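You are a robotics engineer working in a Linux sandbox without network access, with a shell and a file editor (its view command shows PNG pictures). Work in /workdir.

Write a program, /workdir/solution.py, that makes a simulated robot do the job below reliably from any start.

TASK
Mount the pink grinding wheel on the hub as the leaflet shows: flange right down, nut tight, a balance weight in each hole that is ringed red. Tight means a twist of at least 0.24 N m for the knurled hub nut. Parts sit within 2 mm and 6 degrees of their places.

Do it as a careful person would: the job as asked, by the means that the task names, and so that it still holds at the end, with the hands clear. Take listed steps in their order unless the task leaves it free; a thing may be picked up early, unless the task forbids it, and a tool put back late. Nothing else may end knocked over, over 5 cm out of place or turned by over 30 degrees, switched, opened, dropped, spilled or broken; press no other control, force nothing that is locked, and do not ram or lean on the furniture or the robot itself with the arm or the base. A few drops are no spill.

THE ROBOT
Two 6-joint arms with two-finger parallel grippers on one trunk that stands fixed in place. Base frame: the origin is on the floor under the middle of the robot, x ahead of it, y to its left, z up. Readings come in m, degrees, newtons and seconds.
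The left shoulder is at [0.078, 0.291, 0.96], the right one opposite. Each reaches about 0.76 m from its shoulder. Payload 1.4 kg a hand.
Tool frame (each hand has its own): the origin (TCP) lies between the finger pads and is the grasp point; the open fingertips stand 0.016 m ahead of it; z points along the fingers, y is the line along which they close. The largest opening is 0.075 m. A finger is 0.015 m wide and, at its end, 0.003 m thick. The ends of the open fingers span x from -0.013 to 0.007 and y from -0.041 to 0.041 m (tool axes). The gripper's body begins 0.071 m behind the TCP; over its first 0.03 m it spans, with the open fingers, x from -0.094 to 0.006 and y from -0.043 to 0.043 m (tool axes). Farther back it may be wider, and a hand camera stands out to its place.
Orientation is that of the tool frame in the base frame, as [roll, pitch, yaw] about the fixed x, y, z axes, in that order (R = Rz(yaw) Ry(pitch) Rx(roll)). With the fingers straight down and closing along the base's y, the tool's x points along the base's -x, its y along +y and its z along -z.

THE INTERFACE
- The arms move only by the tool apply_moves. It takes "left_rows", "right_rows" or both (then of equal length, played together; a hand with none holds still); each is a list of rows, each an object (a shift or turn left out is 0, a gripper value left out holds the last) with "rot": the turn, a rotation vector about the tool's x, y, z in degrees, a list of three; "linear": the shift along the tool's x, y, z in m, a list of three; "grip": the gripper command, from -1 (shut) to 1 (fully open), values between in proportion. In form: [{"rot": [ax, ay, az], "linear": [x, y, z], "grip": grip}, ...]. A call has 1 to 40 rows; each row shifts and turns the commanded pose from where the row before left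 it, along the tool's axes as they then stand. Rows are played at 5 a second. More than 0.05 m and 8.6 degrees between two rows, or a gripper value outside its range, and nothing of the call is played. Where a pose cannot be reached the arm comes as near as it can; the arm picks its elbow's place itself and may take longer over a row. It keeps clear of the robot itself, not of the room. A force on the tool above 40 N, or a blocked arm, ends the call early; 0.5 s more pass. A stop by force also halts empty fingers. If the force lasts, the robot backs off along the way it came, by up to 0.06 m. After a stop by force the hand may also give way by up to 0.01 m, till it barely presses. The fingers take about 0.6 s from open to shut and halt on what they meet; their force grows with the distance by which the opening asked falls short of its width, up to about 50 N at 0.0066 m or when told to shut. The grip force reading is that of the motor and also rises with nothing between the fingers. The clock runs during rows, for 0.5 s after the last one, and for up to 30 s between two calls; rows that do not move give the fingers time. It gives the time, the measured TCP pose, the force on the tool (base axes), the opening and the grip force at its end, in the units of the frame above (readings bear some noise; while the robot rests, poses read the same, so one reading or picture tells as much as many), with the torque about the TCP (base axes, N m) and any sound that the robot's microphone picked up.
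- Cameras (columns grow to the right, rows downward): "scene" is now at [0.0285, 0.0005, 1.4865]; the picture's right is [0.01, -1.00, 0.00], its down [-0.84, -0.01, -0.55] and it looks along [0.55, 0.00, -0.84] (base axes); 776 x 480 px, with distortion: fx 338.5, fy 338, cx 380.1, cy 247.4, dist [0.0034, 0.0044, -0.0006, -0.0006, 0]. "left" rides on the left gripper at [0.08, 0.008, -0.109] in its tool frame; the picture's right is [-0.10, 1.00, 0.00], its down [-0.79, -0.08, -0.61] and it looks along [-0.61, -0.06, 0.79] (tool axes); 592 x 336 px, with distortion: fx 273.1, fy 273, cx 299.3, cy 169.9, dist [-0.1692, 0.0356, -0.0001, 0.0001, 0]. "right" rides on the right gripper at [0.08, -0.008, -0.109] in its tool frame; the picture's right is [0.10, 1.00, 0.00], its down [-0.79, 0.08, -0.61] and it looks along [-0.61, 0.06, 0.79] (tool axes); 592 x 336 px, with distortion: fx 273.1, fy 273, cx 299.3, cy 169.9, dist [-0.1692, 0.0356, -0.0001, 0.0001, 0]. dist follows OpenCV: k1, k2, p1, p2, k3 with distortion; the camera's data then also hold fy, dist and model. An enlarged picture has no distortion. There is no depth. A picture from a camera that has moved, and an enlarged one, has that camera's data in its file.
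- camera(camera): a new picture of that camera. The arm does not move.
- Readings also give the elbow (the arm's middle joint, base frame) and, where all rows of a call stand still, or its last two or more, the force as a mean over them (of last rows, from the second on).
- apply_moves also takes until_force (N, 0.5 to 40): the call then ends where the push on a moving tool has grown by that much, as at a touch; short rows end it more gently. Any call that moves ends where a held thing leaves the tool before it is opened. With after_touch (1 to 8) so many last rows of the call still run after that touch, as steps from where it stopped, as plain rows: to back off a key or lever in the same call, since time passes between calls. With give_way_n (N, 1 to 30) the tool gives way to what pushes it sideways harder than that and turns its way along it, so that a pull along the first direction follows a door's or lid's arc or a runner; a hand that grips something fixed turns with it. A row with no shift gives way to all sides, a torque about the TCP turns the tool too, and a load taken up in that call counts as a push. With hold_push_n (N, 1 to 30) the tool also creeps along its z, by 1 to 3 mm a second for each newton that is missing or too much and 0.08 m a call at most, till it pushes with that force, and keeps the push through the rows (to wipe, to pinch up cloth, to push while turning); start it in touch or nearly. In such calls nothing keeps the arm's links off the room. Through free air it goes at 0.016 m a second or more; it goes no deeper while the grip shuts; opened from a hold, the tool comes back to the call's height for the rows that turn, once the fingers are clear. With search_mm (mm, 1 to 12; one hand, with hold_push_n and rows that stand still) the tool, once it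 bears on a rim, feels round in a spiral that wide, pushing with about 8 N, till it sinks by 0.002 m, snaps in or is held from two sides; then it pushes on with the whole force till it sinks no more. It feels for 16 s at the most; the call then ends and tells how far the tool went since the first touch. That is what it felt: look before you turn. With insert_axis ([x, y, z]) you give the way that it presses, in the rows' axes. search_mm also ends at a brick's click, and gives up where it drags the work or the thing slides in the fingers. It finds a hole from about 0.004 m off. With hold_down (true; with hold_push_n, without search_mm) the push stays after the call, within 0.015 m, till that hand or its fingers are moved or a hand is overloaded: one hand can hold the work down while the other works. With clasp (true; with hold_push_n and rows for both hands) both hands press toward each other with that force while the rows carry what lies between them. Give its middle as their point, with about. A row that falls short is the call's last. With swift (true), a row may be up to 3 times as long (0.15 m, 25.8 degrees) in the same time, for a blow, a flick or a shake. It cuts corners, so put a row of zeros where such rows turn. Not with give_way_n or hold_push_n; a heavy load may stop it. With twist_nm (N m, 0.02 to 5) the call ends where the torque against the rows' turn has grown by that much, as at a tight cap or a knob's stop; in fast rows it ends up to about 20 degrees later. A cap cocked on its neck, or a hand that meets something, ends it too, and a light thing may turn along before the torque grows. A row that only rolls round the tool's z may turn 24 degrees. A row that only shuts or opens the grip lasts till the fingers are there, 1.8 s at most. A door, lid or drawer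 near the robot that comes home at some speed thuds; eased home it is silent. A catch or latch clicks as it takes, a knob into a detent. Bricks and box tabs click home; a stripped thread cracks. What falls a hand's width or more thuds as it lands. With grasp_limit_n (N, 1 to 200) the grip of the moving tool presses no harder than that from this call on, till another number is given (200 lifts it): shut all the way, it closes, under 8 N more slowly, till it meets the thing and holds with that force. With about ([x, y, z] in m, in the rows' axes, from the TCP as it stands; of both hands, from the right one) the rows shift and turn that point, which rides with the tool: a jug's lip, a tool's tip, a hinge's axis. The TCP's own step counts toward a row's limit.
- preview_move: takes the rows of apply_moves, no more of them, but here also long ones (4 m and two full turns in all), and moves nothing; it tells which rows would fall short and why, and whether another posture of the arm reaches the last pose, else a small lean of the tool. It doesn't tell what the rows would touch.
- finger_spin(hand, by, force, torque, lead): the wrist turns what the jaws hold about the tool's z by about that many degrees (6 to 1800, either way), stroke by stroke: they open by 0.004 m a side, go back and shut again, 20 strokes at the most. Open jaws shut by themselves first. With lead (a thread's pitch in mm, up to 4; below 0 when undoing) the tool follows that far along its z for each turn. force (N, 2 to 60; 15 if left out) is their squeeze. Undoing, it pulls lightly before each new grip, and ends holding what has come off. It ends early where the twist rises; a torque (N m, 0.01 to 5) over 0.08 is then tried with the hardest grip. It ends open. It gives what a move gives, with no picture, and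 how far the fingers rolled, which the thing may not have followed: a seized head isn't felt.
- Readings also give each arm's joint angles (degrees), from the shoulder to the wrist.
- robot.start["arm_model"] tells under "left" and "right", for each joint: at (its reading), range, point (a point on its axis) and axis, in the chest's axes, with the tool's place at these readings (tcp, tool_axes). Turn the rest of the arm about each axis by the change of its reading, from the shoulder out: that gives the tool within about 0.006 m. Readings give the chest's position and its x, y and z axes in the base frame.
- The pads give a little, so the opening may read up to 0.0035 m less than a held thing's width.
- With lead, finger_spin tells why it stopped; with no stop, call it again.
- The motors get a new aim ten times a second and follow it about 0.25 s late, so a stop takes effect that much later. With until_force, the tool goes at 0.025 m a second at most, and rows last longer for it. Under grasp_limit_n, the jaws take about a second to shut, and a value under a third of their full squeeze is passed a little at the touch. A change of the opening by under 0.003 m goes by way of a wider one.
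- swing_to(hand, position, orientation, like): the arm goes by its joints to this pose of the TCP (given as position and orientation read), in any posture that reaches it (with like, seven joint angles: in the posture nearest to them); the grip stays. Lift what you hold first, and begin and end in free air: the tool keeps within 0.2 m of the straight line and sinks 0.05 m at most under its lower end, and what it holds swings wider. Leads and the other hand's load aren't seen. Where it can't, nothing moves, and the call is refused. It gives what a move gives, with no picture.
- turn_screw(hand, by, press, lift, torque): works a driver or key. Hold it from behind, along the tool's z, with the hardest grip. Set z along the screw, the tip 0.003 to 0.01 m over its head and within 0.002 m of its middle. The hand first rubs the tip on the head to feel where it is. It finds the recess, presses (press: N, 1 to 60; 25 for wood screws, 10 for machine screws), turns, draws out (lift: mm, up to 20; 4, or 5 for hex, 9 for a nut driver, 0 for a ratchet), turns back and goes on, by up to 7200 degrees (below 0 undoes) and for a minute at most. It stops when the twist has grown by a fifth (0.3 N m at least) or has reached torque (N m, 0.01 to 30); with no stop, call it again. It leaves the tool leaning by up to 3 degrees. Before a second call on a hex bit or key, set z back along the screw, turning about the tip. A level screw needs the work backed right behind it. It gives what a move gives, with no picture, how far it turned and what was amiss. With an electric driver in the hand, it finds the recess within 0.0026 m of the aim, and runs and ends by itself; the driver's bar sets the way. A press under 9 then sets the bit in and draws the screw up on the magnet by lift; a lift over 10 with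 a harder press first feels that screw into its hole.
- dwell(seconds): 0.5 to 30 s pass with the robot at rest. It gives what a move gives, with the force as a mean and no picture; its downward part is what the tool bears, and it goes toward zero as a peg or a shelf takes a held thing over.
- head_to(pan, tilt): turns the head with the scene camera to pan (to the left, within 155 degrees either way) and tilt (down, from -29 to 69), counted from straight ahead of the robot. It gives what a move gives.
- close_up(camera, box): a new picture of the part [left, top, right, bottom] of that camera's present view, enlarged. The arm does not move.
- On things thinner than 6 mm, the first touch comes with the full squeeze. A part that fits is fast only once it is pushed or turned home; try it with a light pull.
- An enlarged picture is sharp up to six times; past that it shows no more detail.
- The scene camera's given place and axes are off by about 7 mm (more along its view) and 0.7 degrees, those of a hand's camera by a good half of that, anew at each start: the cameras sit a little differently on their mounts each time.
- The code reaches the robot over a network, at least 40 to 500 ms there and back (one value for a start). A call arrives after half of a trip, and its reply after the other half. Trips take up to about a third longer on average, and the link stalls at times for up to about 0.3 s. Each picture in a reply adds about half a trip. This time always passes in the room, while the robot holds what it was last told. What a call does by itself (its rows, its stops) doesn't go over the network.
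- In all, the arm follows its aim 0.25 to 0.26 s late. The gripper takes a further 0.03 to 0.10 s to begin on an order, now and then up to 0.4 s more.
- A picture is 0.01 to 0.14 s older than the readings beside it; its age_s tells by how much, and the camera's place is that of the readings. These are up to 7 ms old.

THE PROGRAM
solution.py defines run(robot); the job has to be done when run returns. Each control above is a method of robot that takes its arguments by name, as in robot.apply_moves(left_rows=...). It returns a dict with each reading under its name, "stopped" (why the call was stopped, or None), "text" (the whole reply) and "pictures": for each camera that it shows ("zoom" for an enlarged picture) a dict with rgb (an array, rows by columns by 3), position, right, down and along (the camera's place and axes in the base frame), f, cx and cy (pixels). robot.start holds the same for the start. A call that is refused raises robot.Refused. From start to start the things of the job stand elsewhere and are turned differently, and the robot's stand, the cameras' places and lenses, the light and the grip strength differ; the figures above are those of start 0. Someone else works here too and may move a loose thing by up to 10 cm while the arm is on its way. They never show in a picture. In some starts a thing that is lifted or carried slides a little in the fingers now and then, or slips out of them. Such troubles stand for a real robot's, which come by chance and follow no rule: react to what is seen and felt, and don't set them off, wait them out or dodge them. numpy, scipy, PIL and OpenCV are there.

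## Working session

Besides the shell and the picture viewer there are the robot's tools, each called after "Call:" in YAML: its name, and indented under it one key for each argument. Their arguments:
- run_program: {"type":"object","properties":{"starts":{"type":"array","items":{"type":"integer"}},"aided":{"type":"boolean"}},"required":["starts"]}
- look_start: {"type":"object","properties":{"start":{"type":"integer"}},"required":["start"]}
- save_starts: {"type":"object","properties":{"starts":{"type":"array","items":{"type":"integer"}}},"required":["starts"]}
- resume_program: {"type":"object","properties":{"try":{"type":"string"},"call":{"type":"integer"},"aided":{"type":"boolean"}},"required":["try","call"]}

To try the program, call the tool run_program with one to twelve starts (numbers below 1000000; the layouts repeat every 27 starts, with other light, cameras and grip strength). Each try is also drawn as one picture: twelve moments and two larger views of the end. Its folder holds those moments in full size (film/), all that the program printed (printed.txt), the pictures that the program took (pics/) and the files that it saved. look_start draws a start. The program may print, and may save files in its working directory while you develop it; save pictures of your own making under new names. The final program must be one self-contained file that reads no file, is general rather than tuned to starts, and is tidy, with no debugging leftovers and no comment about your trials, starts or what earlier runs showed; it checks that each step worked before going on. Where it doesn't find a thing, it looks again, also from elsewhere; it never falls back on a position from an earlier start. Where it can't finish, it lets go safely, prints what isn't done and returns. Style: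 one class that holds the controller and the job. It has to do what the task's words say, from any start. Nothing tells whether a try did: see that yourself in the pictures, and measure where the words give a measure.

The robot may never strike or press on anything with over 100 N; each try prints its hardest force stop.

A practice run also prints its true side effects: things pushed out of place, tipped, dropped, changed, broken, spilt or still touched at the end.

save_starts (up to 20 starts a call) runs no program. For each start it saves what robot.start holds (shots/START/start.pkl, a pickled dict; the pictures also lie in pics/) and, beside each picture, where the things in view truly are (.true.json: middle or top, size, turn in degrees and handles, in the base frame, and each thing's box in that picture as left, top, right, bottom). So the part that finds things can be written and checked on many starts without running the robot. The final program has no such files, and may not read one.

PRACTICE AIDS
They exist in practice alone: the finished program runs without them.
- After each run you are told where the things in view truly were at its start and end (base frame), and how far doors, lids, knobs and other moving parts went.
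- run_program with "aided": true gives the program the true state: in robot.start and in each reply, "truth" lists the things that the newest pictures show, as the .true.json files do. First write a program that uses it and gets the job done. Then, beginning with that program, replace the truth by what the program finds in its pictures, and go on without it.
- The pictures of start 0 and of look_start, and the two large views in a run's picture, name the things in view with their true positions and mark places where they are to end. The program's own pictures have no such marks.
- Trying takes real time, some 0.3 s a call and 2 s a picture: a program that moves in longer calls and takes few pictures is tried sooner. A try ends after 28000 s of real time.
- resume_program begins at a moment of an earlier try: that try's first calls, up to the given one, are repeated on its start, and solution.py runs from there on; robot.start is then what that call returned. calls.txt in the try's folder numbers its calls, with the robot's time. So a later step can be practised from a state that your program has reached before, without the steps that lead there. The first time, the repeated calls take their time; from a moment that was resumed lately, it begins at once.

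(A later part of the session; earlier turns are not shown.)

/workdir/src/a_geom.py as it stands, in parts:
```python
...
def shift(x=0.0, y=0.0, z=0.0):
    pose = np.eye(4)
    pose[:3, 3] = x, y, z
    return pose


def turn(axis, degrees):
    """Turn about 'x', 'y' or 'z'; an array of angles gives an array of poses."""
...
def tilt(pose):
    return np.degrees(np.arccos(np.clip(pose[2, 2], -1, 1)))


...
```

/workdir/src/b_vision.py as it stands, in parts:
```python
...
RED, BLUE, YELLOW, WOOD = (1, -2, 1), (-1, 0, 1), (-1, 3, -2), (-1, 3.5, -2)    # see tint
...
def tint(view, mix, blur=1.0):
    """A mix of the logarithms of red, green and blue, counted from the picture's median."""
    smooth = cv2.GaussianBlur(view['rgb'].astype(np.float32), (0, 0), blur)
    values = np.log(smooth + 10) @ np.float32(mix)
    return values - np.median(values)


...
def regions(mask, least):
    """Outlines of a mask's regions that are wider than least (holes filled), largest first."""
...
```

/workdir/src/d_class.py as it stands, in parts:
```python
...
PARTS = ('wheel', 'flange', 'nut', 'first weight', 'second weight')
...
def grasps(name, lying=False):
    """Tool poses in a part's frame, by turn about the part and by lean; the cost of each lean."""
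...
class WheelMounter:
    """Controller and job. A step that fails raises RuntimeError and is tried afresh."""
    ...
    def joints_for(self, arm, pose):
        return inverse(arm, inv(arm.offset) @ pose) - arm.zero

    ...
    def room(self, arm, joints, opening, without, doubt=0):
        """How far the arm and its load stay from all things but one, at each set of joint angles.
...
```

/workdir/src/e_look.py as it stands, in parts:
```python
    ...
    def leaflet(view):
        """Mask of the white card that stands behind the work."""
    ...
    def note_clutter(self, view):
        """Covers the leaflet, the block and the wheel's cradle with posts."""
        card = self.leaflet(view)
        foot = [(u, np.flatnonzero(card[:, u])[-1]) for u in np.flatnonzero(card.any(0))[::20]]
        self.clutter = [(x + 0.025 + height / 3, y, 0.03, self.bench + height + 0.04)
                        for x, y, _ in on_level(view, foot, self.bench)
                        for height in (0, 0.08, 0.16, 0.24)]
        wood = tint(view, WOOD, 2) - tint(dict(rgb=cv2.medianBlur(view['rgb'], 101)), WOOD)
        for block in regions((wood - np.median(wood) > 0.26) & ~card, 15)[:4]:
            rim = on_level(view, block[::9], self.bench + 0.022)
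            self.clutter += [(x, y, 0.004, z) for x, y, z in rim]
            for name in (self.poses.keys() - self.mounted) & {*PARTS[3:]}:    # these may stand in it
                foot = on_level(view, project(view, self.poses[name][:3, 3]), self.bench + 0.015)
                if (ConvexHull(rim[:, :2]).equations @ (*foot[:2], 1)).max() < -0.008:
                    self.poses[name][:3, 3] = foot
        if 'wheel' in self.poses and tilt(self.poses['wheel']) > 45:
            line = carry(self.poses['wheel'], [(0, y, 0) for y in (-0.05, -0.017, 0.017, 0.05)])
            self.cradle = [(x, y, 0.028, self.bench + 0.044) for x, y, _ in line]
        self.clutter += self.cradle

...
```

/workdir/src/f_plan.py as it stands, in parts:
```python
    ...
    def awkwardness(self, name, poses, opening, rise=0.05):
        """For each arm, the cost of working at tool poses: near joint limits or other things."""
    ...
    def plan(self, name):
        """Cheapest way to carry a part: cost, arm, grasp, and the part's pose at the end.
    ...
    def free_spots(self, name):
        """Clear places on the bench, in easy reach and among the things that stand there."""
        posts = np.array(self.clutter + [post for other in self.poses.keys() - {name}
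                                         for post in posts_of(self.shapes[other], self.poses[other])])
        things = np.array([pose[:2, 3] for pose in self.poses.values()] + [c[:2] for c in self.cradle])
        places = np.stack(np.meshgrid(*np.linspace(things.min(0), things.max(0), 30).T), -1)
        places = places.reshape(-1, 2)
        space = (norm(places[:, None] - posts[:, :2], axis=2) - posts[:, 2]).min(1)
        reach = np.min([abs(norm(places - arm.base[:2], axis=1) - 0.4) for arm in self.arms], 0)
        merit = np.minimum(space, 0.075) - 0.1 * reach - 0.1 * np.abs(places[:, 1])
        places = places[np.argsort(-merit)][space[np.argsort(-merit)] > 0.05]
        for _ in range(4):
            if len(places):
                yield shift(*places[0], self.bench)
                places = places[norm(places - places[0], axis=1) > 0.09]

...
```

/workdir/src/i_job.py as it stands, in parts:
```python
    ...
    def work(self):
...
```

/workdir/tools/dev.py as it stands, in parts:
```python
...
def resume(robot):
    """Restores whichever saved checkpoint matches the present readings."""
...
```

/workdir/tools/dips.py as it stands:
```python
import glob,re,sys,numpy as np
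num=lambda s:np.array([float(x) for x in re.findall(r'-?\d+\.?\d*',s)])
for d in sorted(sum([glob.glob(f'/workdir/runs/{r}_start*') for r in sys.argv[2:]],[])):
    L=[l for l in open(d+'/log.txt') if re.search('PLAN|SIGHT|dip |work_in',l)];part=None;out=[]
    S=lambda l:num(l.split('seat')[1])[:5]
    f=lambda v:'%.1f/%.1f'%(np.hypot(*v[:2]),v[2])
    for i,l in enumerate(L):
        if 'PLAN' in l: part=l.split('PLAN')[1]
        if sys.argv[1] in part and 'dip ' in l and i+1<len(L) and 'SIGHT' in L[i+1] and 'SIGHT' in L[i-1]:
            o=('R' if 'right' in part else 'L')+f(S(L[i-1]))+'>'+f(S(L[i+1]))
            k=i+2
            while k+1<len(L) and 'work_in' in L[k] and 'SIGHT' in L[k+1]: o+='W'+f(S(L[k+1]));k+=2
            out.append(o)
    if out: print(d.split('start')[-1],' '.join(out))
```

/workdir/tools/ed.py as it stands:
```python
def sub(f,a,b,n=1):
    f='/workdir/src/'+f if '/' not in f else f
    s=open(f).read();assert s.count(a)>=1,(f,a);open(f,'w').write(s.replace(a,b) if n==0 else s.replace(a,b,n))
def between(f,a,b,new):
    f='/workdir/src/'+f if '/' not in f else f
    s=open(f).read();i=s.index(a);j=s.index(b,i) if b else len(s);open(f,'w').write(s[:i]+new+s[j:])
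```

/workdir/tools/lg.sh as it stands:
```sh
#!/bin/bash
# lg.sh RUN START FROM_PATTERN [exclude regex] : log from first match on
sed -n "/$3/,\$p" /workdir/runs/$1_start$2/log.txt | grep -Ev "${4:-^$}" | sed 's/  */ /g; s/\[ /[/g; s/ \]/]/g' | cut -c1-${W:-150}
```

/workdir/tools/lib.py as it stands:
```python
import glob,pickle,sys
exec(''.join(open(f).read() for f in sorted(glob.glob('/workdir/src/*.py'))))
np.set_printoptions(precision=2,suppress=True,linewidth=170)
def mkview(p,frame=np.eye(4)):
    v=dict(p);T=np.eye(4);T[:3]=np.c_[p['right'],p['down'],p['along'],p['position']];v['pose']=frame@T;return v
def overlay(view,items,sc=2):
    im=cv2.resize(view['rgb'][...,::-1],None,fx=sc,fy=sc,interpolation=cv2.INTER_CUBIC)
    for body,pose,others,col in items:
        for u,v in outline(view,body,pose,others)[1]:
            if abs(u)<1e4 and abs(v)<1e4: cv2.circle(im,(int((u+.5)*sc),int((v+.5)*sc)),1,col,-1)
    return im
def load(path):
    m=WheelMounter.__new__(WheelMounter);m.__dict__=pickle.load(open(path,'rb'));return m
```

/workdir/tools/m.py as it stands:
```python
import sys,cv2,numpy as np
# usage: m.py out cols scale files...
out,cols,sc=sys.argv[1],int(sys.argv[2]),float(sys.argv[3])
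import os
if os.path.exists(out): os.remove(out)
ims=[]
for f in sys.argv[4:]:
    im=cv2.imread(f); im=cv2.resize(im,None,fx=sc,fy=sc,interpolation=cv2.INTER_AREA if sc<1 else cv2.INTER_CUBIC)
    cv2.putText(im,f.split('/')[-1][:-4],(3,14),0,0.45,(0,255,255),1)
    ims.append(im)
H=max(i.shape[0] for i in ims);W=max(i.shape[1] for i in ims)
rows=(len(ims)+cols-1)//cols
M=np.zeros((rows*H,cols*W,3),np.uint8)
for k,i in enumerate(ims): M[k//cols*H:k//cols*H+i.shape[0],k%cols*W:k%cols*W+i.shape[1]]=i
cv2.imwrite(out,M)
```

```bash
cd /workdir; cat > /tmp/p.py <<'E'
exec(open('tools/lib.py').read())
m=load('data/cp/s53_1137.pkl');n=PARTS[4];P=m.poses[n].copy();print(P[:3,3]*1000,m.bench,np.array(m.clutter)[np.hypot(*(np.array(m.clutter)[:,:2]-P[:2,3]).T)<.1])
m.poses[n]=shift(*P[:3,3])@turn('z',180)@shift(*-P[:3,3])@P
o,l=grasps(n,True)
np.set_printoptions(precision=0)
print(m.awkwardness(n,m.poses[n]@o,.028)[1,0,16:])
a=m.arms[1];q=m.joints_for(a,m.poses[n]@o[0,16:]);print(m.room(a,q,.028,n,.15)*1e4)
E
python3 /tmp/p.py
```

```text
[ 363.17 -164.77  739.84] 0.7339214353058865 [[ 0.37 -0.19  0.    0.76]
 [ 0.36 -0.18  0.    0.76]
 [ 0.35 -0.17  0.    0.76]
 [ 0.34 -0.18  0.    0.76]
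 [ 0.34 -0.18  0.    0.76]
 [ 0.34 -0.19  0.    0.76]
 [ 0.34 -0.2   0.    0.76]
 [ 0.35 -0.2   0.    0.76]
 [ 0.36 -0.2   0.    0.76]
 [ 0.37 -0.2   0.    0.76]
 [ 0.37 -0.19  0.    0.76]]
[ 42950.  22085.  14227.  11105.  10165.  10594.  12257.  15408.  20679.  29198.  42855.  64747.  99894. 168514. 282087.]
[-405. -301. -195.  -89.  -28.  -26.  -25.  -25.  -27.  -30.  -31.  -27.  -19.   -8.    5.]
```

```bash
cd /workdir; sed -n '/^\[111[89] /,/^\[1138 /p' runs/042_start53/log.txt | cut -c1-150 | tail -22; python3 - <<'E'
import cv2,numpy as np
a=[cv2.imread(f'runs/042_start53/pics/{n}_zoom.png') for n in (1122,1135)]
print([x is None for x in a])
E
ls runs/042_start53/pics | grep -E '^11[23].*png' | tr '\n' ' '
```

```text
[1125 t1389.6] INSPECT flange q 0.62 aside 0.3 height 0.1 tilt 0.8 yaw 0.6
[1126 t1389.6]   fit weight q 0.72 d [ 0.8  0.9 -4.  -0.  -0.   0. ] at [569.1 141.5 814.5] tilt 0.9
[1126 t1389.6] INSPECT first weight q 0.72 aside 0.7 height 0.6 tilt 0.9 yaw 0.0
[1127 t1389.6]   fit weight q 0.78 d [ 0.5 -0.3  0.3  0.5 -0.3 -0.1] at [ 418.4 -101.5  734.2] tilt 0.6
[1127 t1389.6]   fit weight q 0.38 d [  3.5   2.9   0.6  -0.    0.1 -16.2] at [407.4 -98.3 740.5] tilt 90.1
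[1127 t1389.6] PLAN second weight 9.1 right lean 50 [ 32.  31. 145. -46.   8.   3.] [ 32.  61.  54.  19. -21. -22.] [590.52  88.8  814.48]
[1127 t1389.6] PICK ['right', 'second weight', 0.015]
[1128 t1392.5]   grip (0.075,) 0.0749 0.1
[1129 t1397.8]     follow r 2 [ 33.  16. 151. -37.   8.   4.] err [ 0.11  0.02 -0.27  0.63 -0.46  0.06] bias [-0.1  0.4 -0.1 -0.4  0.2  0.2] lag [0.8 
[1130 t1397.8]   fit weight q 0.18 d [ -1.2 -13.3  18.2   0.6   0.4   0. ] at [ 417.2 -114.7  752.4] tilt 1.1
[1130 t1397.8] PROBLEM the second weight is not where it was
[1130 t1397.8] SURVEY []
[1131 t1403.1]     follow r 1 [-51.  -6.  85.  80.   0.  -1.] err [-0.85 -0.51  0.02  0.39  0.05 -0.89] bias [ 0.2  0.6 -0.1 -0.5  0.2  0.6] lag [0.3 
[1135 t1404.3]   fit flange q 0.71 d [-7.7 -1.3 -9.5  0.1 -0.2  0.5] at [560.9 108.8 822. ] tilt 0.8
[1135 t1404.3] INSPECT flange q 0.65 aside 0.3 height 0.1 tilt 0.8 yaw 0.7
[1136 t1404.3]   fit weight q 0.33 d [-3.   3.2 -3.1  0.   0.  -0. ] at [587.6  92.1 814.8] tilt 1.0
[1136 t1404.3] INSPECT second weight q 0.32 aside 5.6 height -4.5 tilt 1.0 yaw 0.0
[1137 t1404.3]   fit weight q 0.28 d [-0.9  0.9 -0.2 -0.4  0.1  0.3] at [ 369.  -149.9  733.7] tilt 0.4
[1137 t1404.3]   fit weight q 0.69 d [  7.3 -13.9  -0.1  -0.    0.   45.9] at [ 363.2 -164.8  739.8] tilt 90.0
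[1137 t1404.3] PLAN second weight 31.6 right lean 80 [ 29.  48.  93.  49.   4. -20.] [ 23.  82.  31.  14. -72. -37.] [590.54  88.82 814.48]
[1137 t1404.3] PICK ['right', 'second weight', 0.02]
[1138 t1406.8]   grip (0.075,) 0.0749 0.1
[True, False]
1120_zoom.png 1121_zoom.png 1123_zoom.png 1124_zoom.png 1126_zoom.png 1127_zoom.png 1129_zoom.png 112_zoom.png 1130_zoom.png 1132_zoom.png 1133_zoom.png 1135_zoom.png 1136_zoom.png 1138_zoom.png 1139_zoom.png 113_zoom.png [ WARN:0@0.009] global loadsave.cpp:275 findDecoder imread_('runs/042_start53/pics/1122_zoom.png'): can't open/read file: check file path/integrity
```

```bash
cd /workdir; ls runs/042_start53/pics | grep '_scene.png' | sort -n | tr '\n' ' '; grep -n "camera" runs/042_start53/calls.txt | grep -v close_up | cut -c1-60 | head -12
```

```text
000_scene.png 005_scene.png 188_scene.png 383_scene.png 764_scene.png 836_scene.png 891_scene.png 1087_scene.png 1180_scene.png 1190_scene.png 1389_scene.png 1784_scene.png 2048_scene.png 2406_scene.png 2612_scene.png 2670_scene.png 2886_scene.png 2896_scene.png 2906_scene.png 2916_scene.png 4:4 10.1 s camera
163:163 214.3 s camera
346:346 420.7 s camera
717:717 750.7 s camera
787:787 838.8 s camera
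841:841 906.5 s camera
1031:1031 1286.7 s camera
1123:1123 1389.7 s camera
1133:1133 1404.4 s camera
1329:1329 1640.1 s camera
1720:1720 2071.8 s camera
1982:1982 2380.9 s camera
```

```bash
cd /workdir; ls runs/042_start53/pics | grep -E '^11[89].*png' | tr '\n' ' '; python3 tools/m.py /tmp/a.png 2 1 runs/042_start53/pics/1181_zoom.png runs/042_start53/pics/1191_zoom.png runs/042_start53/fit1130_weight.jpg runs/042_start53/fit1137_weight.jpg
```

```text
1180_scene.png 1181_zoom.png 1182_zoom.png 1183_zoom.png 1184_zoom.png 1187_zoom.png 118_zoom.png 1190_scene.png 1191_zoom.png 1192_zoom.png 1193_zoom.png 1194_zoom.png 1197_zoom.png 119_zoom.png 
```

View /tmp/a.png

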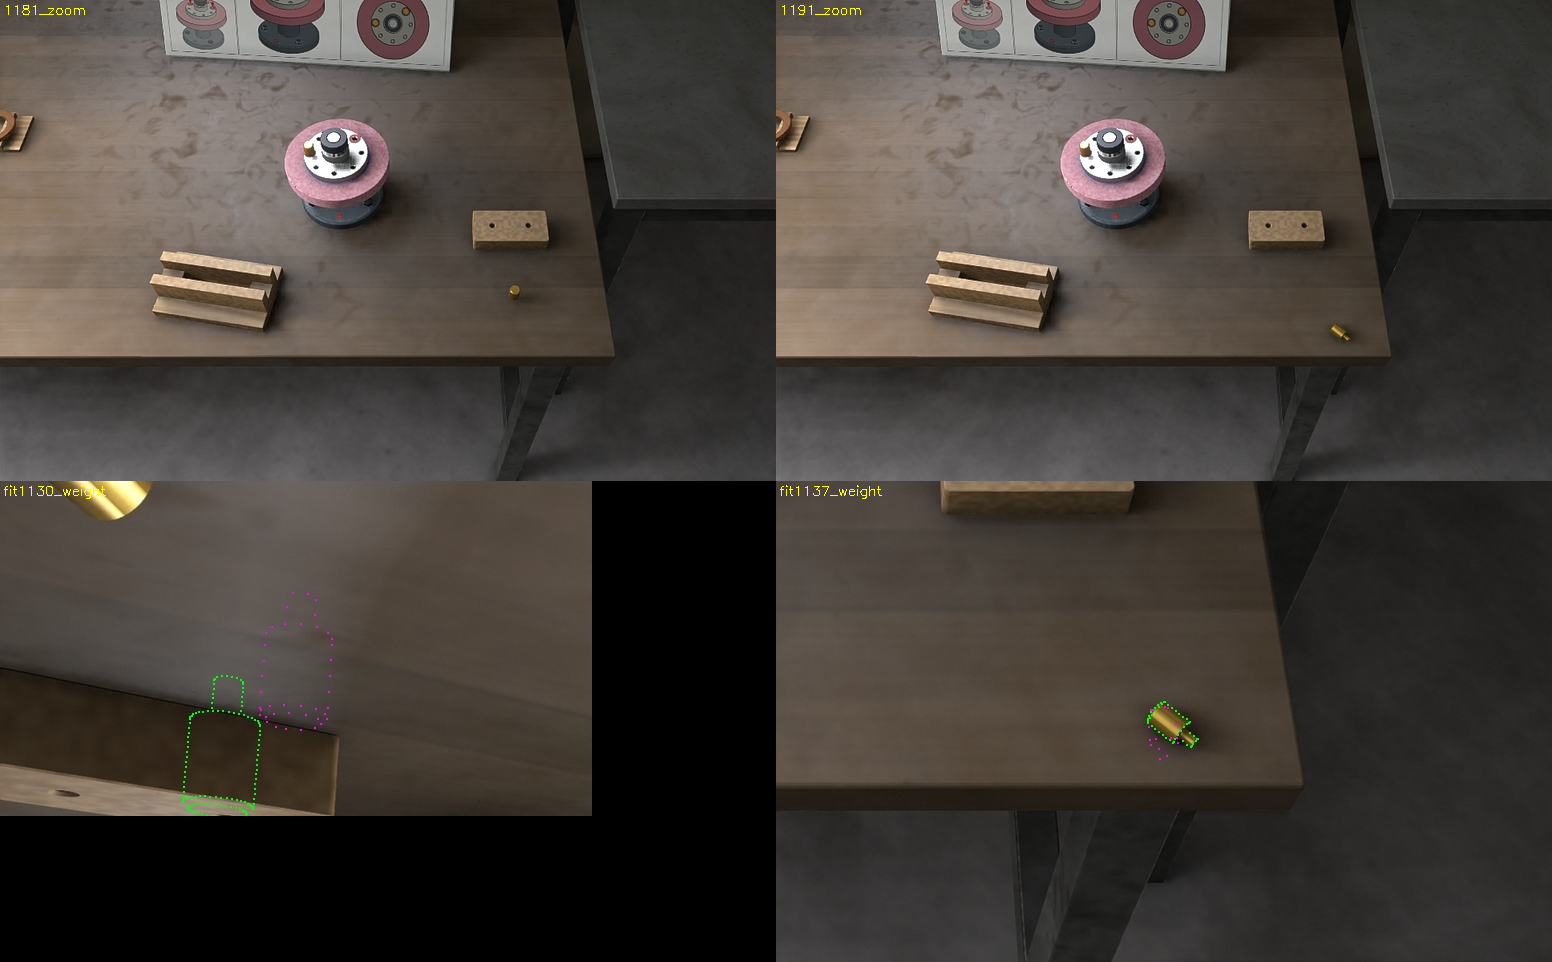

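```bash
cd /workdir; cp runs/042_start53/pics/1191_zoom.png data/ov/53.png; ls data/ov | tr '\n' ' '; cat > /tmp/p.py <<'E'
exec(open('tools/lib.py').read())
for f in sorted(glob.glob('data/ov/*.png')):
    view=dict(rgb=cv2.imread(f)[...,::-1].copy());card=WheelMounter.leaflet(view)
    wood = tint(view, WOOD, 2) - tint(dict(rgb=cv2.medianBlur(view['rgb'], 101)), WOOD)
    print(f[8:-4],*[[cv2.boundingRect(b)[2:] for b in regions((wood - np.median(wood) > 0.26) & ~card, k)[:4]] for k in (15,21)])
E
python3 /tmp/p.py
```

```text
0.png 1.png 10.png 11.png 12.png 13.png 14.png 15.png 16.png 17.png 18.png 19.png 2.png 20.png 21.png 23.png 24.png 26.png 3.png 4.png 5.png 53.png 6.png 7.png 8.png 9.png 0 [(76, 35), (92, 43), (41, 10)] [(75, 34)]
1 [(73, 31)] [(73, 31)]
10 [(79, 36), (51, 53), (41, 52), (43, 31)] [(77, 35), (41, 38), (36, 43), (38, 30)]
11 [(79, 37), (78, 45), (75, 26), (20, 16)] [(78, 37), (34, 26)]
12 [(78, 36), (55, 32), (25, 26)] [(77, 36), (30, 28)]
13 [(78, 37), (92, 33)] [(77, 36), (34, 33), (25, 31)]
14 [(81, 35), (19, 16)] [(79, 35)]
15 [(78, 37), (67, 56), (103, 22), (22, 19)] [(78, 36), (35, 36), (32, 21), (22, 19)]
16 [(100, 60), (78, 35)] [(85, 57), (77, 34)]
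17 [(76, 34), (46, 20), (28, 17)] [(75, 34), (26, 17)]
18 [(79, 35), (65, 47), (17, 18)] [(78, 35), (55, 40)]
19 [(79, 36), (76, 33), (31, 16), (19, 9)] [(77, 36), (34, 32), (31, 15)]
2 [(74, 32), (52, 30), (15, 15)] [(73, 31), (24, 25)]
20 [(75, 34), (90, 26)] [(73, 34)]
21 [(75, 36), (55, 23), (21, 16)] [(74, 35)]
23 [(77, 37), (113, 29), (107, 34)] [(77, 37), (39, 29)]
24 [(73, 35)] [(72, 35)]
26 [(75, 34), (66, 38), (24, 25)] [(75, 34), (53, 34)]
3 [(77, 36), (39, 38)] [(76, 36), (36, 37)]
4 [(79, 35), (68, 38), (36, 10)] [(78, 34), (35, 27)]
5 [(77, 35), (49, 31), (9, 17)] [(75, 34), (23, 26)]
53 [(75, 34), (27, 27)] [(75, 34)]
6 [(79, 35), (68, 37), (20, 21)] [(77, 34), (43, 33)]
7 [(79, 35), (74, 39), (32, 9)] [(77, 35), (44, 36)]
8 [(78, 35), (44, 23), (21, 18)] [(77, 35)]
9 [(80, 36), (17, 16)] [(78, 35)]
```

```bash
cd /workdir; python3 - <<'E'
exec(open('tools/ed.py').read())
sub('src/e_look.py','& ~card, 15)','& ~card, 21)')
sub('src/f_plan.py','''        places = np.stack(np.meshgrid(*np.linspace(things.min(0), things.max(0), 30).T), -1)
        places = places.reshape(-1, 2)
''','''        axes = np.linspace(things.min(0) + 0.02, things.max(0) - 0.02, 30).T
        places = np.stack(np.meshgrid(*axes), -1).reshape(-1, 2)
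''')
E
cat > /tmp/p.py <<'E'
exec(open('tools/lib.py').read())
import time
m=load('data/cp/s53_1137.pkl');n=PARTS[4];P=m.poses[n].copy()
m.clutter=[c for c in m.clutter if norm(c[:2]-P[:2,3])>.06]
for at in (P[:3,3],(.42,-.05,P[2,3]),(.56,-.05,P[2,3])):
  for yaw in range(0,360,45):
    m.poses[n]=shift(*at)@turn('z',yaw)@shift(*-P[:3,3])@P
    for k in range(2):
        t=time.time();c,a,G,E=m.plan(n)
        print('   '*k,yaw,'pin',-m.poses[n][:2,2],'%.1f'%c,a.name,'L%.0f'%(180-tilt(G)),G[2,0].round(1),m.joints_for(a,m.poses[n]@G).round(),m.joints_for(a,E@G).round(),E[:3,3],flush=True)
        if E[2,3]>.78: break
        m.poses[n]=E
E
python3 /tmp/p.py | sed 's/  */ /g'; cat > /tmp/e.py <<'E'
def run(robot):
    resume(robot).work()
E
tools/build.sh dev /tmp/e.py
```

```text
 0 pin [-0.7 -0.72] 16.6 right L65 -0.9 [ 31. 63. 70. 72. 8. -17.] [ 26. 66. 54. 12. -49. -36.] [0.59 0.09 0.81]
 45 pin [ 0.02 -1. ] 11.4 right L55 -0.8 [ 45. 58. 85. 62. 26. -44.] [ 30. 60. 60. 13. -30. -27.] [0.59 0.09 0.81]
 90 pin [ 0.72 -0.7 ] 11.8 right L55 -0.8 [ 53. 39. 127. 18. 36. -85.] [ 30. 60. 60. 13. -30. -27.] [0.59 0.09 0.81]
 135 pin [1. 0.02] 21.1 left L55 -0.8 [-74. 66. 68. 35. -34. 109.] [-36. 57. 60. 40. -51. -62.] [0.59 0.09 0.81]
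 180 pin [0.7 0.72] 29.8 right L50 0.8 [ 15. 20. 156. -32. -18. -28.] [ 33. 43. 103. 22. -37. -75.] [0.38 0.01 0.74]
 180 pin [-0.31 0.95] 11.8 right L55 -0.8 [ 25. 49. 103. 23. -33. 95.] [ 30. 60. 60. 13. -30. -27.] [0.59 0.09 0.81]
 225 pin [-0.02 1. ] 11.7 right L55 -0.8 [ -4. 39. 127. 18. -33. 80.] [ 30. 60. 60. 13. -30. -27.] [0.59 0.09 0.81]
 270 pin [-0.72 0.7 ] 11.3 right L55 -0.8 [ 4. 58. 85. 62. -23. 39.] [ 30. 60. 60. 13. -30. -27.] [0.59 0.09 0.81]
 315 pin [-1. -0.02] 16.6 right L65 -0.9 [18. 63. 70. 71. -5. 12.] [ 26. 66. 54. 12. -49. -36.] [0.59 0.09 0.81]
 0 pin [-0.7 -0.72] 29.3 left L80 -1.0 [-36. 68. 53. 60. 10. -81.] [-36. 62. 65. 61. -6. 37.] [0.43 0.12 0.74]
 0 pin [-0.31 0.95] 12.1 right L55 -0.8 [ 34. 65. 68. 36. -32. 105.] [ 30. 60. 60. 13. -30. -27.] [0.59 0.09 0.81]
 45 pin [ 0.02 -1. ] 23.0 left L50 0.8 [-37. 46. 100. 6. 31. 45.] [-40. 73. 41. 61. -49. 97.] [0.59 0.09 0.81]
 90 pin [ 0.72 -0.7 ] 11.8 right L55 -0.8 [ 56. 57. 87. 43. 36. -81.] [ 30. 60. 60. 13. -30. -27.] [0.59 0.09 0.81]
 135 pin [1. 0.02] 22.1 left L40 0.6 [-59. 46. 105. -4. -41. -47.] [-38. 61. 58. 49. -38. 108.] [0.59 0.09 0.81]
 180 pin [0.7 0.72] 26.3 left L55 -0.8 [-64. 78. 43. 64. -35. 67.] [-36. 57. 60. 40. -51. -62.] [0.59 0.09 0.81]
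 225 pin [-0.02 1. ] 12.1 right L55 -0.8 [ 15. 45. 113. 12. -33. 103.] [ 30. 60. 60. 13. -30. -27.] [0.59 0.09 0.81]
 270 pin [-0.72 0.7 ] 16.1 right L65 -0.9 [ 20. 65. 65. 63. -21. 58.] [ 26. 66. 54. 12. -49. -36.] [0.59 0.09 0.81]
 315 pin [-1. -0.02] 29.4 right L85 -1.0 [31. 64. 59. 62. -1. 26.] [ 48. 56. 75. 49. 6. -100.] [0.45 0. 0.74]
 315 pin [ 0.81 -0.59] 11.7 right L55 -0.8 [ 58. 62. 75. 45. 36. -89.] [ 30. 60. 60. 13. -30. -27.] [0.59 0.09 0.81]
 0 pin [-0.7 -0.72] 839.7 left L40 0.6 [-22. 80. 43. 41. 62. 126.] [-38. 61. 58. 49. -38. 108.] [0.59 0.09 0.81]
 45 pin [ 0.02 -1. ] 56.6 right L100 -1.0 [ 31. 74. 37. 58. -4. -64.] [ 41. 51. 83. 41. -10. -106.] [0.45 0. 0.74]
 45 pin [ 0.81 -0.59] 11.7 right L55 -0.8 [ 58. 62. 75. 45. 36. -89.] [ 30. 60. 60. 13. -30. -27.] [0.59 0.09 0.81]
 90 pin [ 0.72 -0.7 ] 12.1 right L55 -0.8 [ 44. 76. 46. 55. 36. -97.] [ 30. 60. 60. 13. -30. -27.] [0.59 0.09 0.81]
 135 pin [1. 0.02] 32.1 left L40 0.6 [-44. 58. 83. -6. -28. -36.] [-38. 61. 58. 49. -38. 108.] [0.59 0.09 0.81]
 180 pin [0.7 0.72] 59.1 right L50 0.8 [ 21. 51. 92. 3. -21. -19.] [51. 50. 90. 29. 41. 82.] [0.45 0. 0.74]
 180 pin [ 0.81 -0.59] 11.7 right L55 -0.8 [ 58. 62. 75. 45. 36. -89.] [ 30. 60. 60. 13. -30. -27.] [0.59 0.09 0.81]
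 225 pin [-0.02 1. ] 15.7 right L60 -0.9 [ 12. 68. 59. 46. -28. 100.] [ 28. 62. 59. 11. -40. -32.] [0.59 0.09 0.81]
 270 pin [-0.72 0.7 ] 48.8 right L100 -1.0 [24. 73. 40. 57. 8. 64.] [ 43. 67. 50. 72. -7. -105.] [0.45 0. 0.74]
 270 pin [ 0.81 -0.59] 11.7 right L55 -0.8 [ 58. 62. 75. 45. 36. -89.] [ 30. 60. 60. 13. -30. -27.] [0.59 0.09 0.81]
 315 pin [-1. -0.02] 190.5 right L100 -1.0 [ 19. 76. 37. 50. -16. 20.] [ 43. 42. 104. 17. 20. 111.] [0.43 0.03 0.74]
 315 pin [-0.31 0.95] 15.2 right L60 -0.9 [ 25. 56. 85. 35. -28. 94.] [ 28. 62. 59. 11. -40. -32.] [0.59 0.09 0.81]
```

Call:
resume_program:
  try: "042_start53"
  call: 1137

```text
start 53: the program ran to its end; ended at 1824 s after 408 calls; force stops 0; side effects: none; picture: runs/047_start53/film.png
truly, at the start (base frame, m): pink grinding wheel middle [0.412, 0.234, 0.814], turned -100.0 degrees; wheel flange middle [0.606, -0.024, 0.751], turned -9.0 degrees; balance weight middle [0.456, -0.044, 0.751], turned 53.0 degrees; balance weight middle [0.404, -0.109, 0.751], turned -25.0 degrees; knurled hub nut middle [0.421, 0.035, 0.748], turned 109.0 degrees; wheel cradle middle [0.412, 0.234, 0.762], turned -100.0 degrees; small beech block middle [0.492, -0.11, 0.751], turned -90.0 degrees
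truly, at the end (base frame, m): pink grinding wheel middle [0.552, 0.099, 0.81], turned 68.0 degrees; wheel flange middle [0.552, 0.1, 0.829], turned -90.0 degrees; balance weight middle [0.552, 0.131, 0.832], turned 9.0 degrees; balance weight middle [0.552, 0.069, 0.832], turned -53.0 degrees; knurled hub nut middle [0.552, 0.1, 0.848], turned 52.0 degrees
While mounting the second weight: the second weight is not where it was.
While mounting the second weight: the second weight is not where it was.
While mounting the second weight: the second weight is not where it was.
While mounting the second weight: the second weight is not where it was.
While mounting the second weight: the second weight is not where it was.
While mounting the second weight: the second weight is not where it was.
While mounting the second weight: the second weight is not where it was.
Not mounted: second weight
```

Call:
resume_program:
  try: "042_start29"
  call: 564

```text
start 29: the program ran to its end; ended at 1057 s after 143 calls; force stops 0; side effects: none; picture: runs/048_start29/film.png
truly, at the start (base frame, m): pink grinding wheel middle [0.46, 0.215, 0.814], turned -103.0 degrees; wheel flange middle [0.678, 0.025, 0.751], turned -43.0 degrees; balance weight middle [0.444, -0.148, 0.751], turned 89.0 degrees; balance weight middle [0.562, -0.193, 0.751], turned 48.0 degrees; knurled hub nut middle [0.441, -0.007, 0.748], turned 57.0 degrees; small beech block middle [0.492, -0.11, 0.751], turned -90.0 degrees; wheel cradle middle [0.46, 0.215, 0.762], turned -103.0 degrees
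truly, at the end (base frame, m): pink grinding wheel middle [0.552, 0.1, 0.81], turned 126.0 degrees; wheel flange middle [0.552, 0.1, 0.829], turned -89.0 degrees; balance weight middle [0.551, 0.131, 0.832], turned 38.0 degrees; balance weight middle [0.574, 0.079, 0.832], turned 94.0 degrees; knurled hub nut middle [0.552, 0.1, 0.848], turned 46.0 degrees
Done: wheel, flange, nut and both weights are mounted.
```

```bash
cd /workdir; python3 tools/dips.py weight 047 048; grep -hE 'PLAN|PROBLEM|settle' runs/047*/log.txt runs/048*/log.txt | sed 's/  */ /g' | cut -c1-150
```

```text
53 R1.5/13.0>1.3/7.2W3.1/6.4 R0.9/7.6>3.6/6.4W3.2/6.6 R0.7/8.8>1.8/6.9W4.8/7.4 R1.6/11.4>2.6/6.7W3.8/-0.2
29 R0.7/12.3>1.6/11.0 R1.6/11.0>0.9/6.0W0.4/1.2 L1.5/11.7>0.7/0.5
[1143 t1406.7] PLAN second weight 16.8 right lean 65 [ 31. 63. 70. 71. 8. -17.] [ 26. 66. 54. 12. -49. -36.] [590.52 88.8 814.48]
[1151 t1422.8] settle 3 calls, left [ 2.1 1.1 3.4 0.2 0.5 -0.2]
[1157 t1428.9] settle 5 calls, left [-0. 0.4 0.4 0.6 0.1 -0.6]
[1223 t1499.6] settle 60 calls, left [-2. 0.5 -1.8 0.3 -3.2 -2.9]
[1286 t1563.2] settle 56 calls, left [ 0.2 1.1 2.9 -1. -1.9 -2.2]
[1331 t1610.1] settle 38 calls, left [ 0.1 0.4 1.7 -0.2 -0.9 -1.4]
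[1385 t1666.3] settle 47 calls, left [-0.4 -0.5 -0.9 1.6 -1.8 -1.9]
[1413 t1697.4] PLAN second weight 378.0 left lean 80 [-11. 58. 73. 56. 16. -5.] [ 2. 50. 90. 28. 15. -69.] [524.93 229.96 739.92]
[1416 t1705.4] PROBLEM the second weight is not where it was
[1433 t1715.3] PLAN second weight 362.5 left lean 80 [-9. 60. 72. 57. 23. 1.] [ 3. 47. 100. 15. 18. -69.] [524.93 229.96 739.92]
[1436 t1723.0] PROBLEM the second weight is not where it was
[1453 t1733.1] PLAN second weight 346.6 left lean 80 [-9. 60. 72. 56. 23. 1.] [ 3. 47. 100. 15. 18. -69.] [524.93 229.96 739.92]
[1456 t1741.1] PROBLEM the second weight is not where it was
[1473 t1751.0] PLAN second weight 408.1 left lean 80 [-4. 64. 70. 59. 36. 10.] [-40. 57. 81. -7. -74. -41.] [590.54 88.82 814.48]
[1476 t1758.6] PROBLEM the second weight is not where it was
[1483 t1764.9] PLAN second weight 42.2 right lean 100 [ 31. 59. 66. 50. -7. -61.] [ 42. 57. 70. 55. -8. -106.] [445.81 1.16 739.92]
[1486 t1775.6] PROBLEM the second weight is not where it was
[1504 t1786.5] PLAN second weight 375.9 left lean 80 [-9. 60. 72. 57. 23. 2.] [ 3. 47. 100. 15. 18. -69.] [524.93 229.96 739.92]
[1507 t1794.5] PROBLEM the second weight is not where it was
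[1525 t1804.5] PLAN second weight 402.0 left lean 80 [-9. 59. 73. 57. 23. 2.] [ 3. 47. 100. 15. 18. -69.] [524.93 229.96 739.92]
[1528 t1812.4] PROBLEM the second weight is not where it was
[571 t882.7] PLAN first weight 9.2 right lean 50 [ 12. 44. 112. -25. -1. -2.] [ 32. 61. 54. 20. -21. -20.] [579.99 85.72 818.32]
[577 t895.7] settle 1 calls, left [-1.3 1.8 -1.2 -0.3 0.4 0.3]
[585 t904.8] settle 7 calls, left [-0.5 -0.3 1.2 -0.7 0.1 -0.5]
[626 t947.2] settle 35 calls, left [-0.1 0.2 -1.8 1.5 -1.4 -0.3]
[647 t977.4] PLAN second weight 2.9 left lean 30 [-51. 67. 51. 32. -9. -19.] [-13. 54. 57. 56. 29. 64.] [556.97 137.16 818.43]
[659 t998.9] settle 7 calls, left [-0.5 0.4 0. 0.1 -0.4 0.1]
[669 t1010.4] settle 9 calls, left [-0.2 -0.2 0.9 1.1 -1. 1. ]
[693 t1037.8] settle 17 calls, left [-0.5 0.1 -1.2 1.4 -1.4 0.4]
```

```bash
cd /workdir; W=150 tools/lg.sh 047 53 PLACE 'tap|follow' | head -40; ls runs/047_start53/*.jpg | sed -n '10,16p'
```

```text
[1159 t1432.8] PLACE ['right']
[1162 t1442.8] fit x q 0.79 d [-0.7 -0.3 3.7 0.2 -0.9 0.3] at [566.7 110.1 737.6] tilt 0.4
[1163 t1442.8] fit weight q 0.68 d [0.4 0.9 0.3 -0. -3.6 0.] at [589.6 91.8 839.3] tilt 1.1
[1164 t1442.8] fit x q 0.81 d [-0.1 0.1 -0.1 -0.2 -0. 0.7] at [567.3 110.4 733.8] tilt 0.9
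[1165 t1442.8] fit weight q 0.57 d [-0.2 -1.4 -0.3 -0.1 1.1 -0.] at [589.3 90.1 839.] tilt 0.8
[1165 t1442.8] SIGHT from seat [-1.2 1.3 24.6] axis [-0.7 0.9] yaw -97.2
[1167 t1446.5] fit x q 0.81 d [-0.2 -0.5 -0.3 -0.1 0.1 -0.1] at [567.2 109.9 733.6] tilt 1.1
[1168 t1446.5] fit weight q 0.57 d [0.1 0. 0. -0.4 -0.7 0.] at [591.9 90.2 826.3] tilt 1.7
[1168 t1446.5] SIGHT from seat [1.4 1.4 11.8] axis [-1.4 1.8] yaw -96.6
[1170 t1449.4] fit x q 0.80 d [0.8 -0.6 0. -0.1 -0.1 -0.2] at [568.1 109.7 733.9] tilt 0.9
[1171 t1449.4] fit weight q 0.58 d [-0.3 -3.9 -0.8 -2.9 3.5 -0.1] at [590.4 87.1 826.6] tilt 5.1
[1171 t1449.4] SIGHT from seat [-0.1 -1.7 12.1] axis [2.3 4.2] yaw -95.5
[1173 t1452.3] fit x q 0.63 d [0.2 0. -0.2 -0.7 -0.3 0.] at [567.5 110.4 733.7] tilt 0.9
[1174 t1452.3] fit weight q 0.69 d [0. 5.8 1.3 2. -0.4 -0.1] at [589.5 97. 822.3] tilt 2.9
[1174 t1452.3] SIGHT from seat [-1. 8.2 7.8] axis [2. -0.3] yaw -94.7
[1176 t1455.0] fit x q 0.77 d [-0.5 2.9 0.6 0.9 0.3 -0.] at [566.8 113.3 734.5] tilt 1.7
[1177 t1455.0] fit weight q 0.73 d [-0. 0.2 0. 0.2 -0.2 0.] at [590.4 88.4 821.8] tilt 2.0
[1177 t1455.0] SIGHT from seat [-0.1 -0.4 7.4] axis [0.3 1.8] yaw -96.1
[1179 t1458.0] fit x q 0.80 d [-0.2 0.4 0.1 -0. -0. -0.] at [567.1 110.8 734.] tilt 0.9
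[1180 t1458.0] fit weight q 0.62 d [0.2 -1.1 -0.3 1.1 -3. -0.] at [591.5 88.5 824.1] tilt 2.1
[1180 t1458.0] SIGHT from seat [1. -0.3 9.7] axis [-3. 0.4] yaw -95.4
[1182 t1460.7] fit x q 0.80 d [0.3 0.7 -0.3 -0.2 -0.1 -0.] at [567.6 111.1 733.6] tilt 0.9
[1183 t1460.7] fit weight q 0.59 d [-0.1 -0.7 -0.2 -0. 0.3 0.] at [593.5 89.2 825.8] tilt 0.5
[1183 t1460.7] SIGHT from seat [2.9 0.4 11.3] axis [-0.5 0.1] yaw -97.2
[1185 t1463.0] fit x q 0.77 d [0. 0.4 0.4 0.1 0.1 -0.] at [567.4 110.8 734.3] tilt 1.1
[1186 t1463.0] fit weight q 0.56 d [-0.1 0. 0.1 2.5 3.1 -0.1] at [587.3 87.3 822.2] tilt 5.7
[1186 t1463.0] SIGHT from seat [-3.2 -1.5 7.7] axis [4.4 -1.8] yaw -96.3
[1188 t1465.9] fit x q 0.78 d [-1.9 2.7 0.3 0. 0.1 0.] at [565.5 113.1 734.2] tilt 1.0
[1189 t1465.9] fit weight q 0.62 d [-0.1 -3.7 -0.8 -5. 0.4 0.3] at [592.7 82.2 820.9] tilt 5.1
[1189 t1465.9] SIGHT from seat [2.2 -6.6 6.4] axis [2.6 3.9] yaw -95.4
[1191 t1468.8] fit x q 0.59 d [0.6 -1.9 -0.7 -1.4 -0.2 0.] at [568. 108.4 733.2] tilt 1.5
[1192 t1468.8] fit weight q 0.68 d [-0.2 0.1 -0. 0.1 -0.7 0.] at [592.2 85.3 821.1] tilt 2.6
[1192 t1468.8] SIGHT from seat [1.7 -3.5 6.6] axis [1.6 0.7] yaw -95.6
[1194 t1471.7] fit x q 0.53 d [2.2 -2.4 -0.6 -0.3 0.1 0.] at [569.5 107.9 733.3] tilt 1.0
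[1195 t1471.7] fit weight q 0.61 d [0.2 0.5 0.1 0.4 0.6 -0.] at [591.1 91.5 821.3] tilt 3.4
[1195 t1471.7] SIGHT from seat [0.6 2.7 6.8] axis [2.4 0.2] yaw -96.2
[1197 t1474.6] fit x q 0.56 d [-1.1 4.3 0.4 0.1 -0.2 -0.] at [566.3 114.7 734.3] tilt 0.8
[1198 t1474.6] fit weight q 0.63 d [0.3 4.1 1. 3.6 -3.6 -0.3] at [592.9 90.9 822.2] tilt 3.6
[1198 t1474.6] SIGHT from seat [2.4 2.1 7.8] axis [-1.8 -3.3] yaw -96.6
[1200 t1477.4] fit x q 0.76 d [-1.5 9. 1.3 2.4 0.3 -0.1] at [565.9 119.4 735.3] tilt 2.9
runs/047_start53/fit1162_x.jpg
runs/047_start53/fit1163_weight.jpg
runs/047_start53/fit1164_x.jpg
runs/047_start53/fit1165_weight.jpg
runs/047_start53/fit1167_x.jpg
runs/047_start53/fit1168_weight.jpg
runs/047_start53/fit1170_x.jpg
```

```bash
cd /workdir; d=runs/047_start53; grep -E 'fit x|SIGHT' $d/log.txt | sed 's/  */ /g' | cut -c1-110 | tail -16; python3 tools/m.py /tmp/a.png 3 0.85 $d/fit1162_x.jpg $d/fit1163_weight.jpg $d/fit1165_weight.jpg $d/fit1171_weight.jpg $d/fit1194_x.jpg $d/fit1195_weight.jpg $(ls $d/fit13[89]*_{x,weight}.jpg | sort | sed -n '5,10p')
```

```text
[1369 t1652.7] fit x q 0.70 d [ 0.9 0.9 0.1 0. -0.1 0.2] at [568.2 111.3 734. ] tilt 0.9
[1370 t1652.7] SIGHT from seat [-0.6 6. 16.5] axis [ 1.4 -1.7] yaw -97.9
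[1372 t1655.3] fit x q 0.69 d [ 1.1 -0.1 -0.4 -0.3 0.1 -0.1] at [568.4 110.3 733.5] tilt 1.0
[1373 t1655.3] SIGHT from seat [ 4.5 3.7 14.8] axis [ 0.1 -0.1] yaw -97.5
[1375 t1657.9] fit x q 0.70 d [-0.6 0.6 0.1 -0.2 0. -0.2] at [566.7 111. 734. ] tilt 0.9
[1376 t1657.9] SIGHT from seat [ 4. -0.5 7.4] axis [-0.5 4.8] yaw -96.7
[1378 t1660.8] fit x q 0.74 d [ 2. 0.6 0.1 -0. 0. -0.1] at [569.4 111. 734. ] tilt 1.0
[1379 t1660.8] SIGHT from seat [ 1. -3. 8.3] axis [2. 3.6] yaw -97.3
[1381 t1663.4] fit x q 0.68 d [-0.8 1.3 0.1 0.2 -0.1 -0.4] at [566.6 111.7 734. ] tilt 1.0
[1382 t1663.4] SIGHT from seat [-1.1 -0.6 11.9] axis [ 4.1 -1. ] yaw -96.7
[1384 t1666.3] fit x q 0.71 d [-0.5 1. -0.2 -0. -0. 0.3] at [566.9 111.4 733.8] tilt 0.9
[1385 t1666.3] SIGHT from seat [ 1.2 1. 11.4] axis [1.8 1.6] yaw -95.7
[1387 t1670.2] fit x q 0.71 d [-1.2 0.2 -1.1 -0.1 0. 0. ] at [566.1 110.6 732.8] tilt 1.0
[1388 t1670.2] SIGHT from seat [1.3 2.2 6.7] axis [1.8 1.9] yaw -94.9
[1390 t1677.6] fit x q 0.62 d [-0.3 0.4 0.6 -0.1 -0.1 0. ] at [567.1 110.8 734.5] tilt 0.9
[1391 t1677.6] SIGHT from seat [ 1.6 3.4 -0.2] axis [1.9 1.3] yaw -94.4
```

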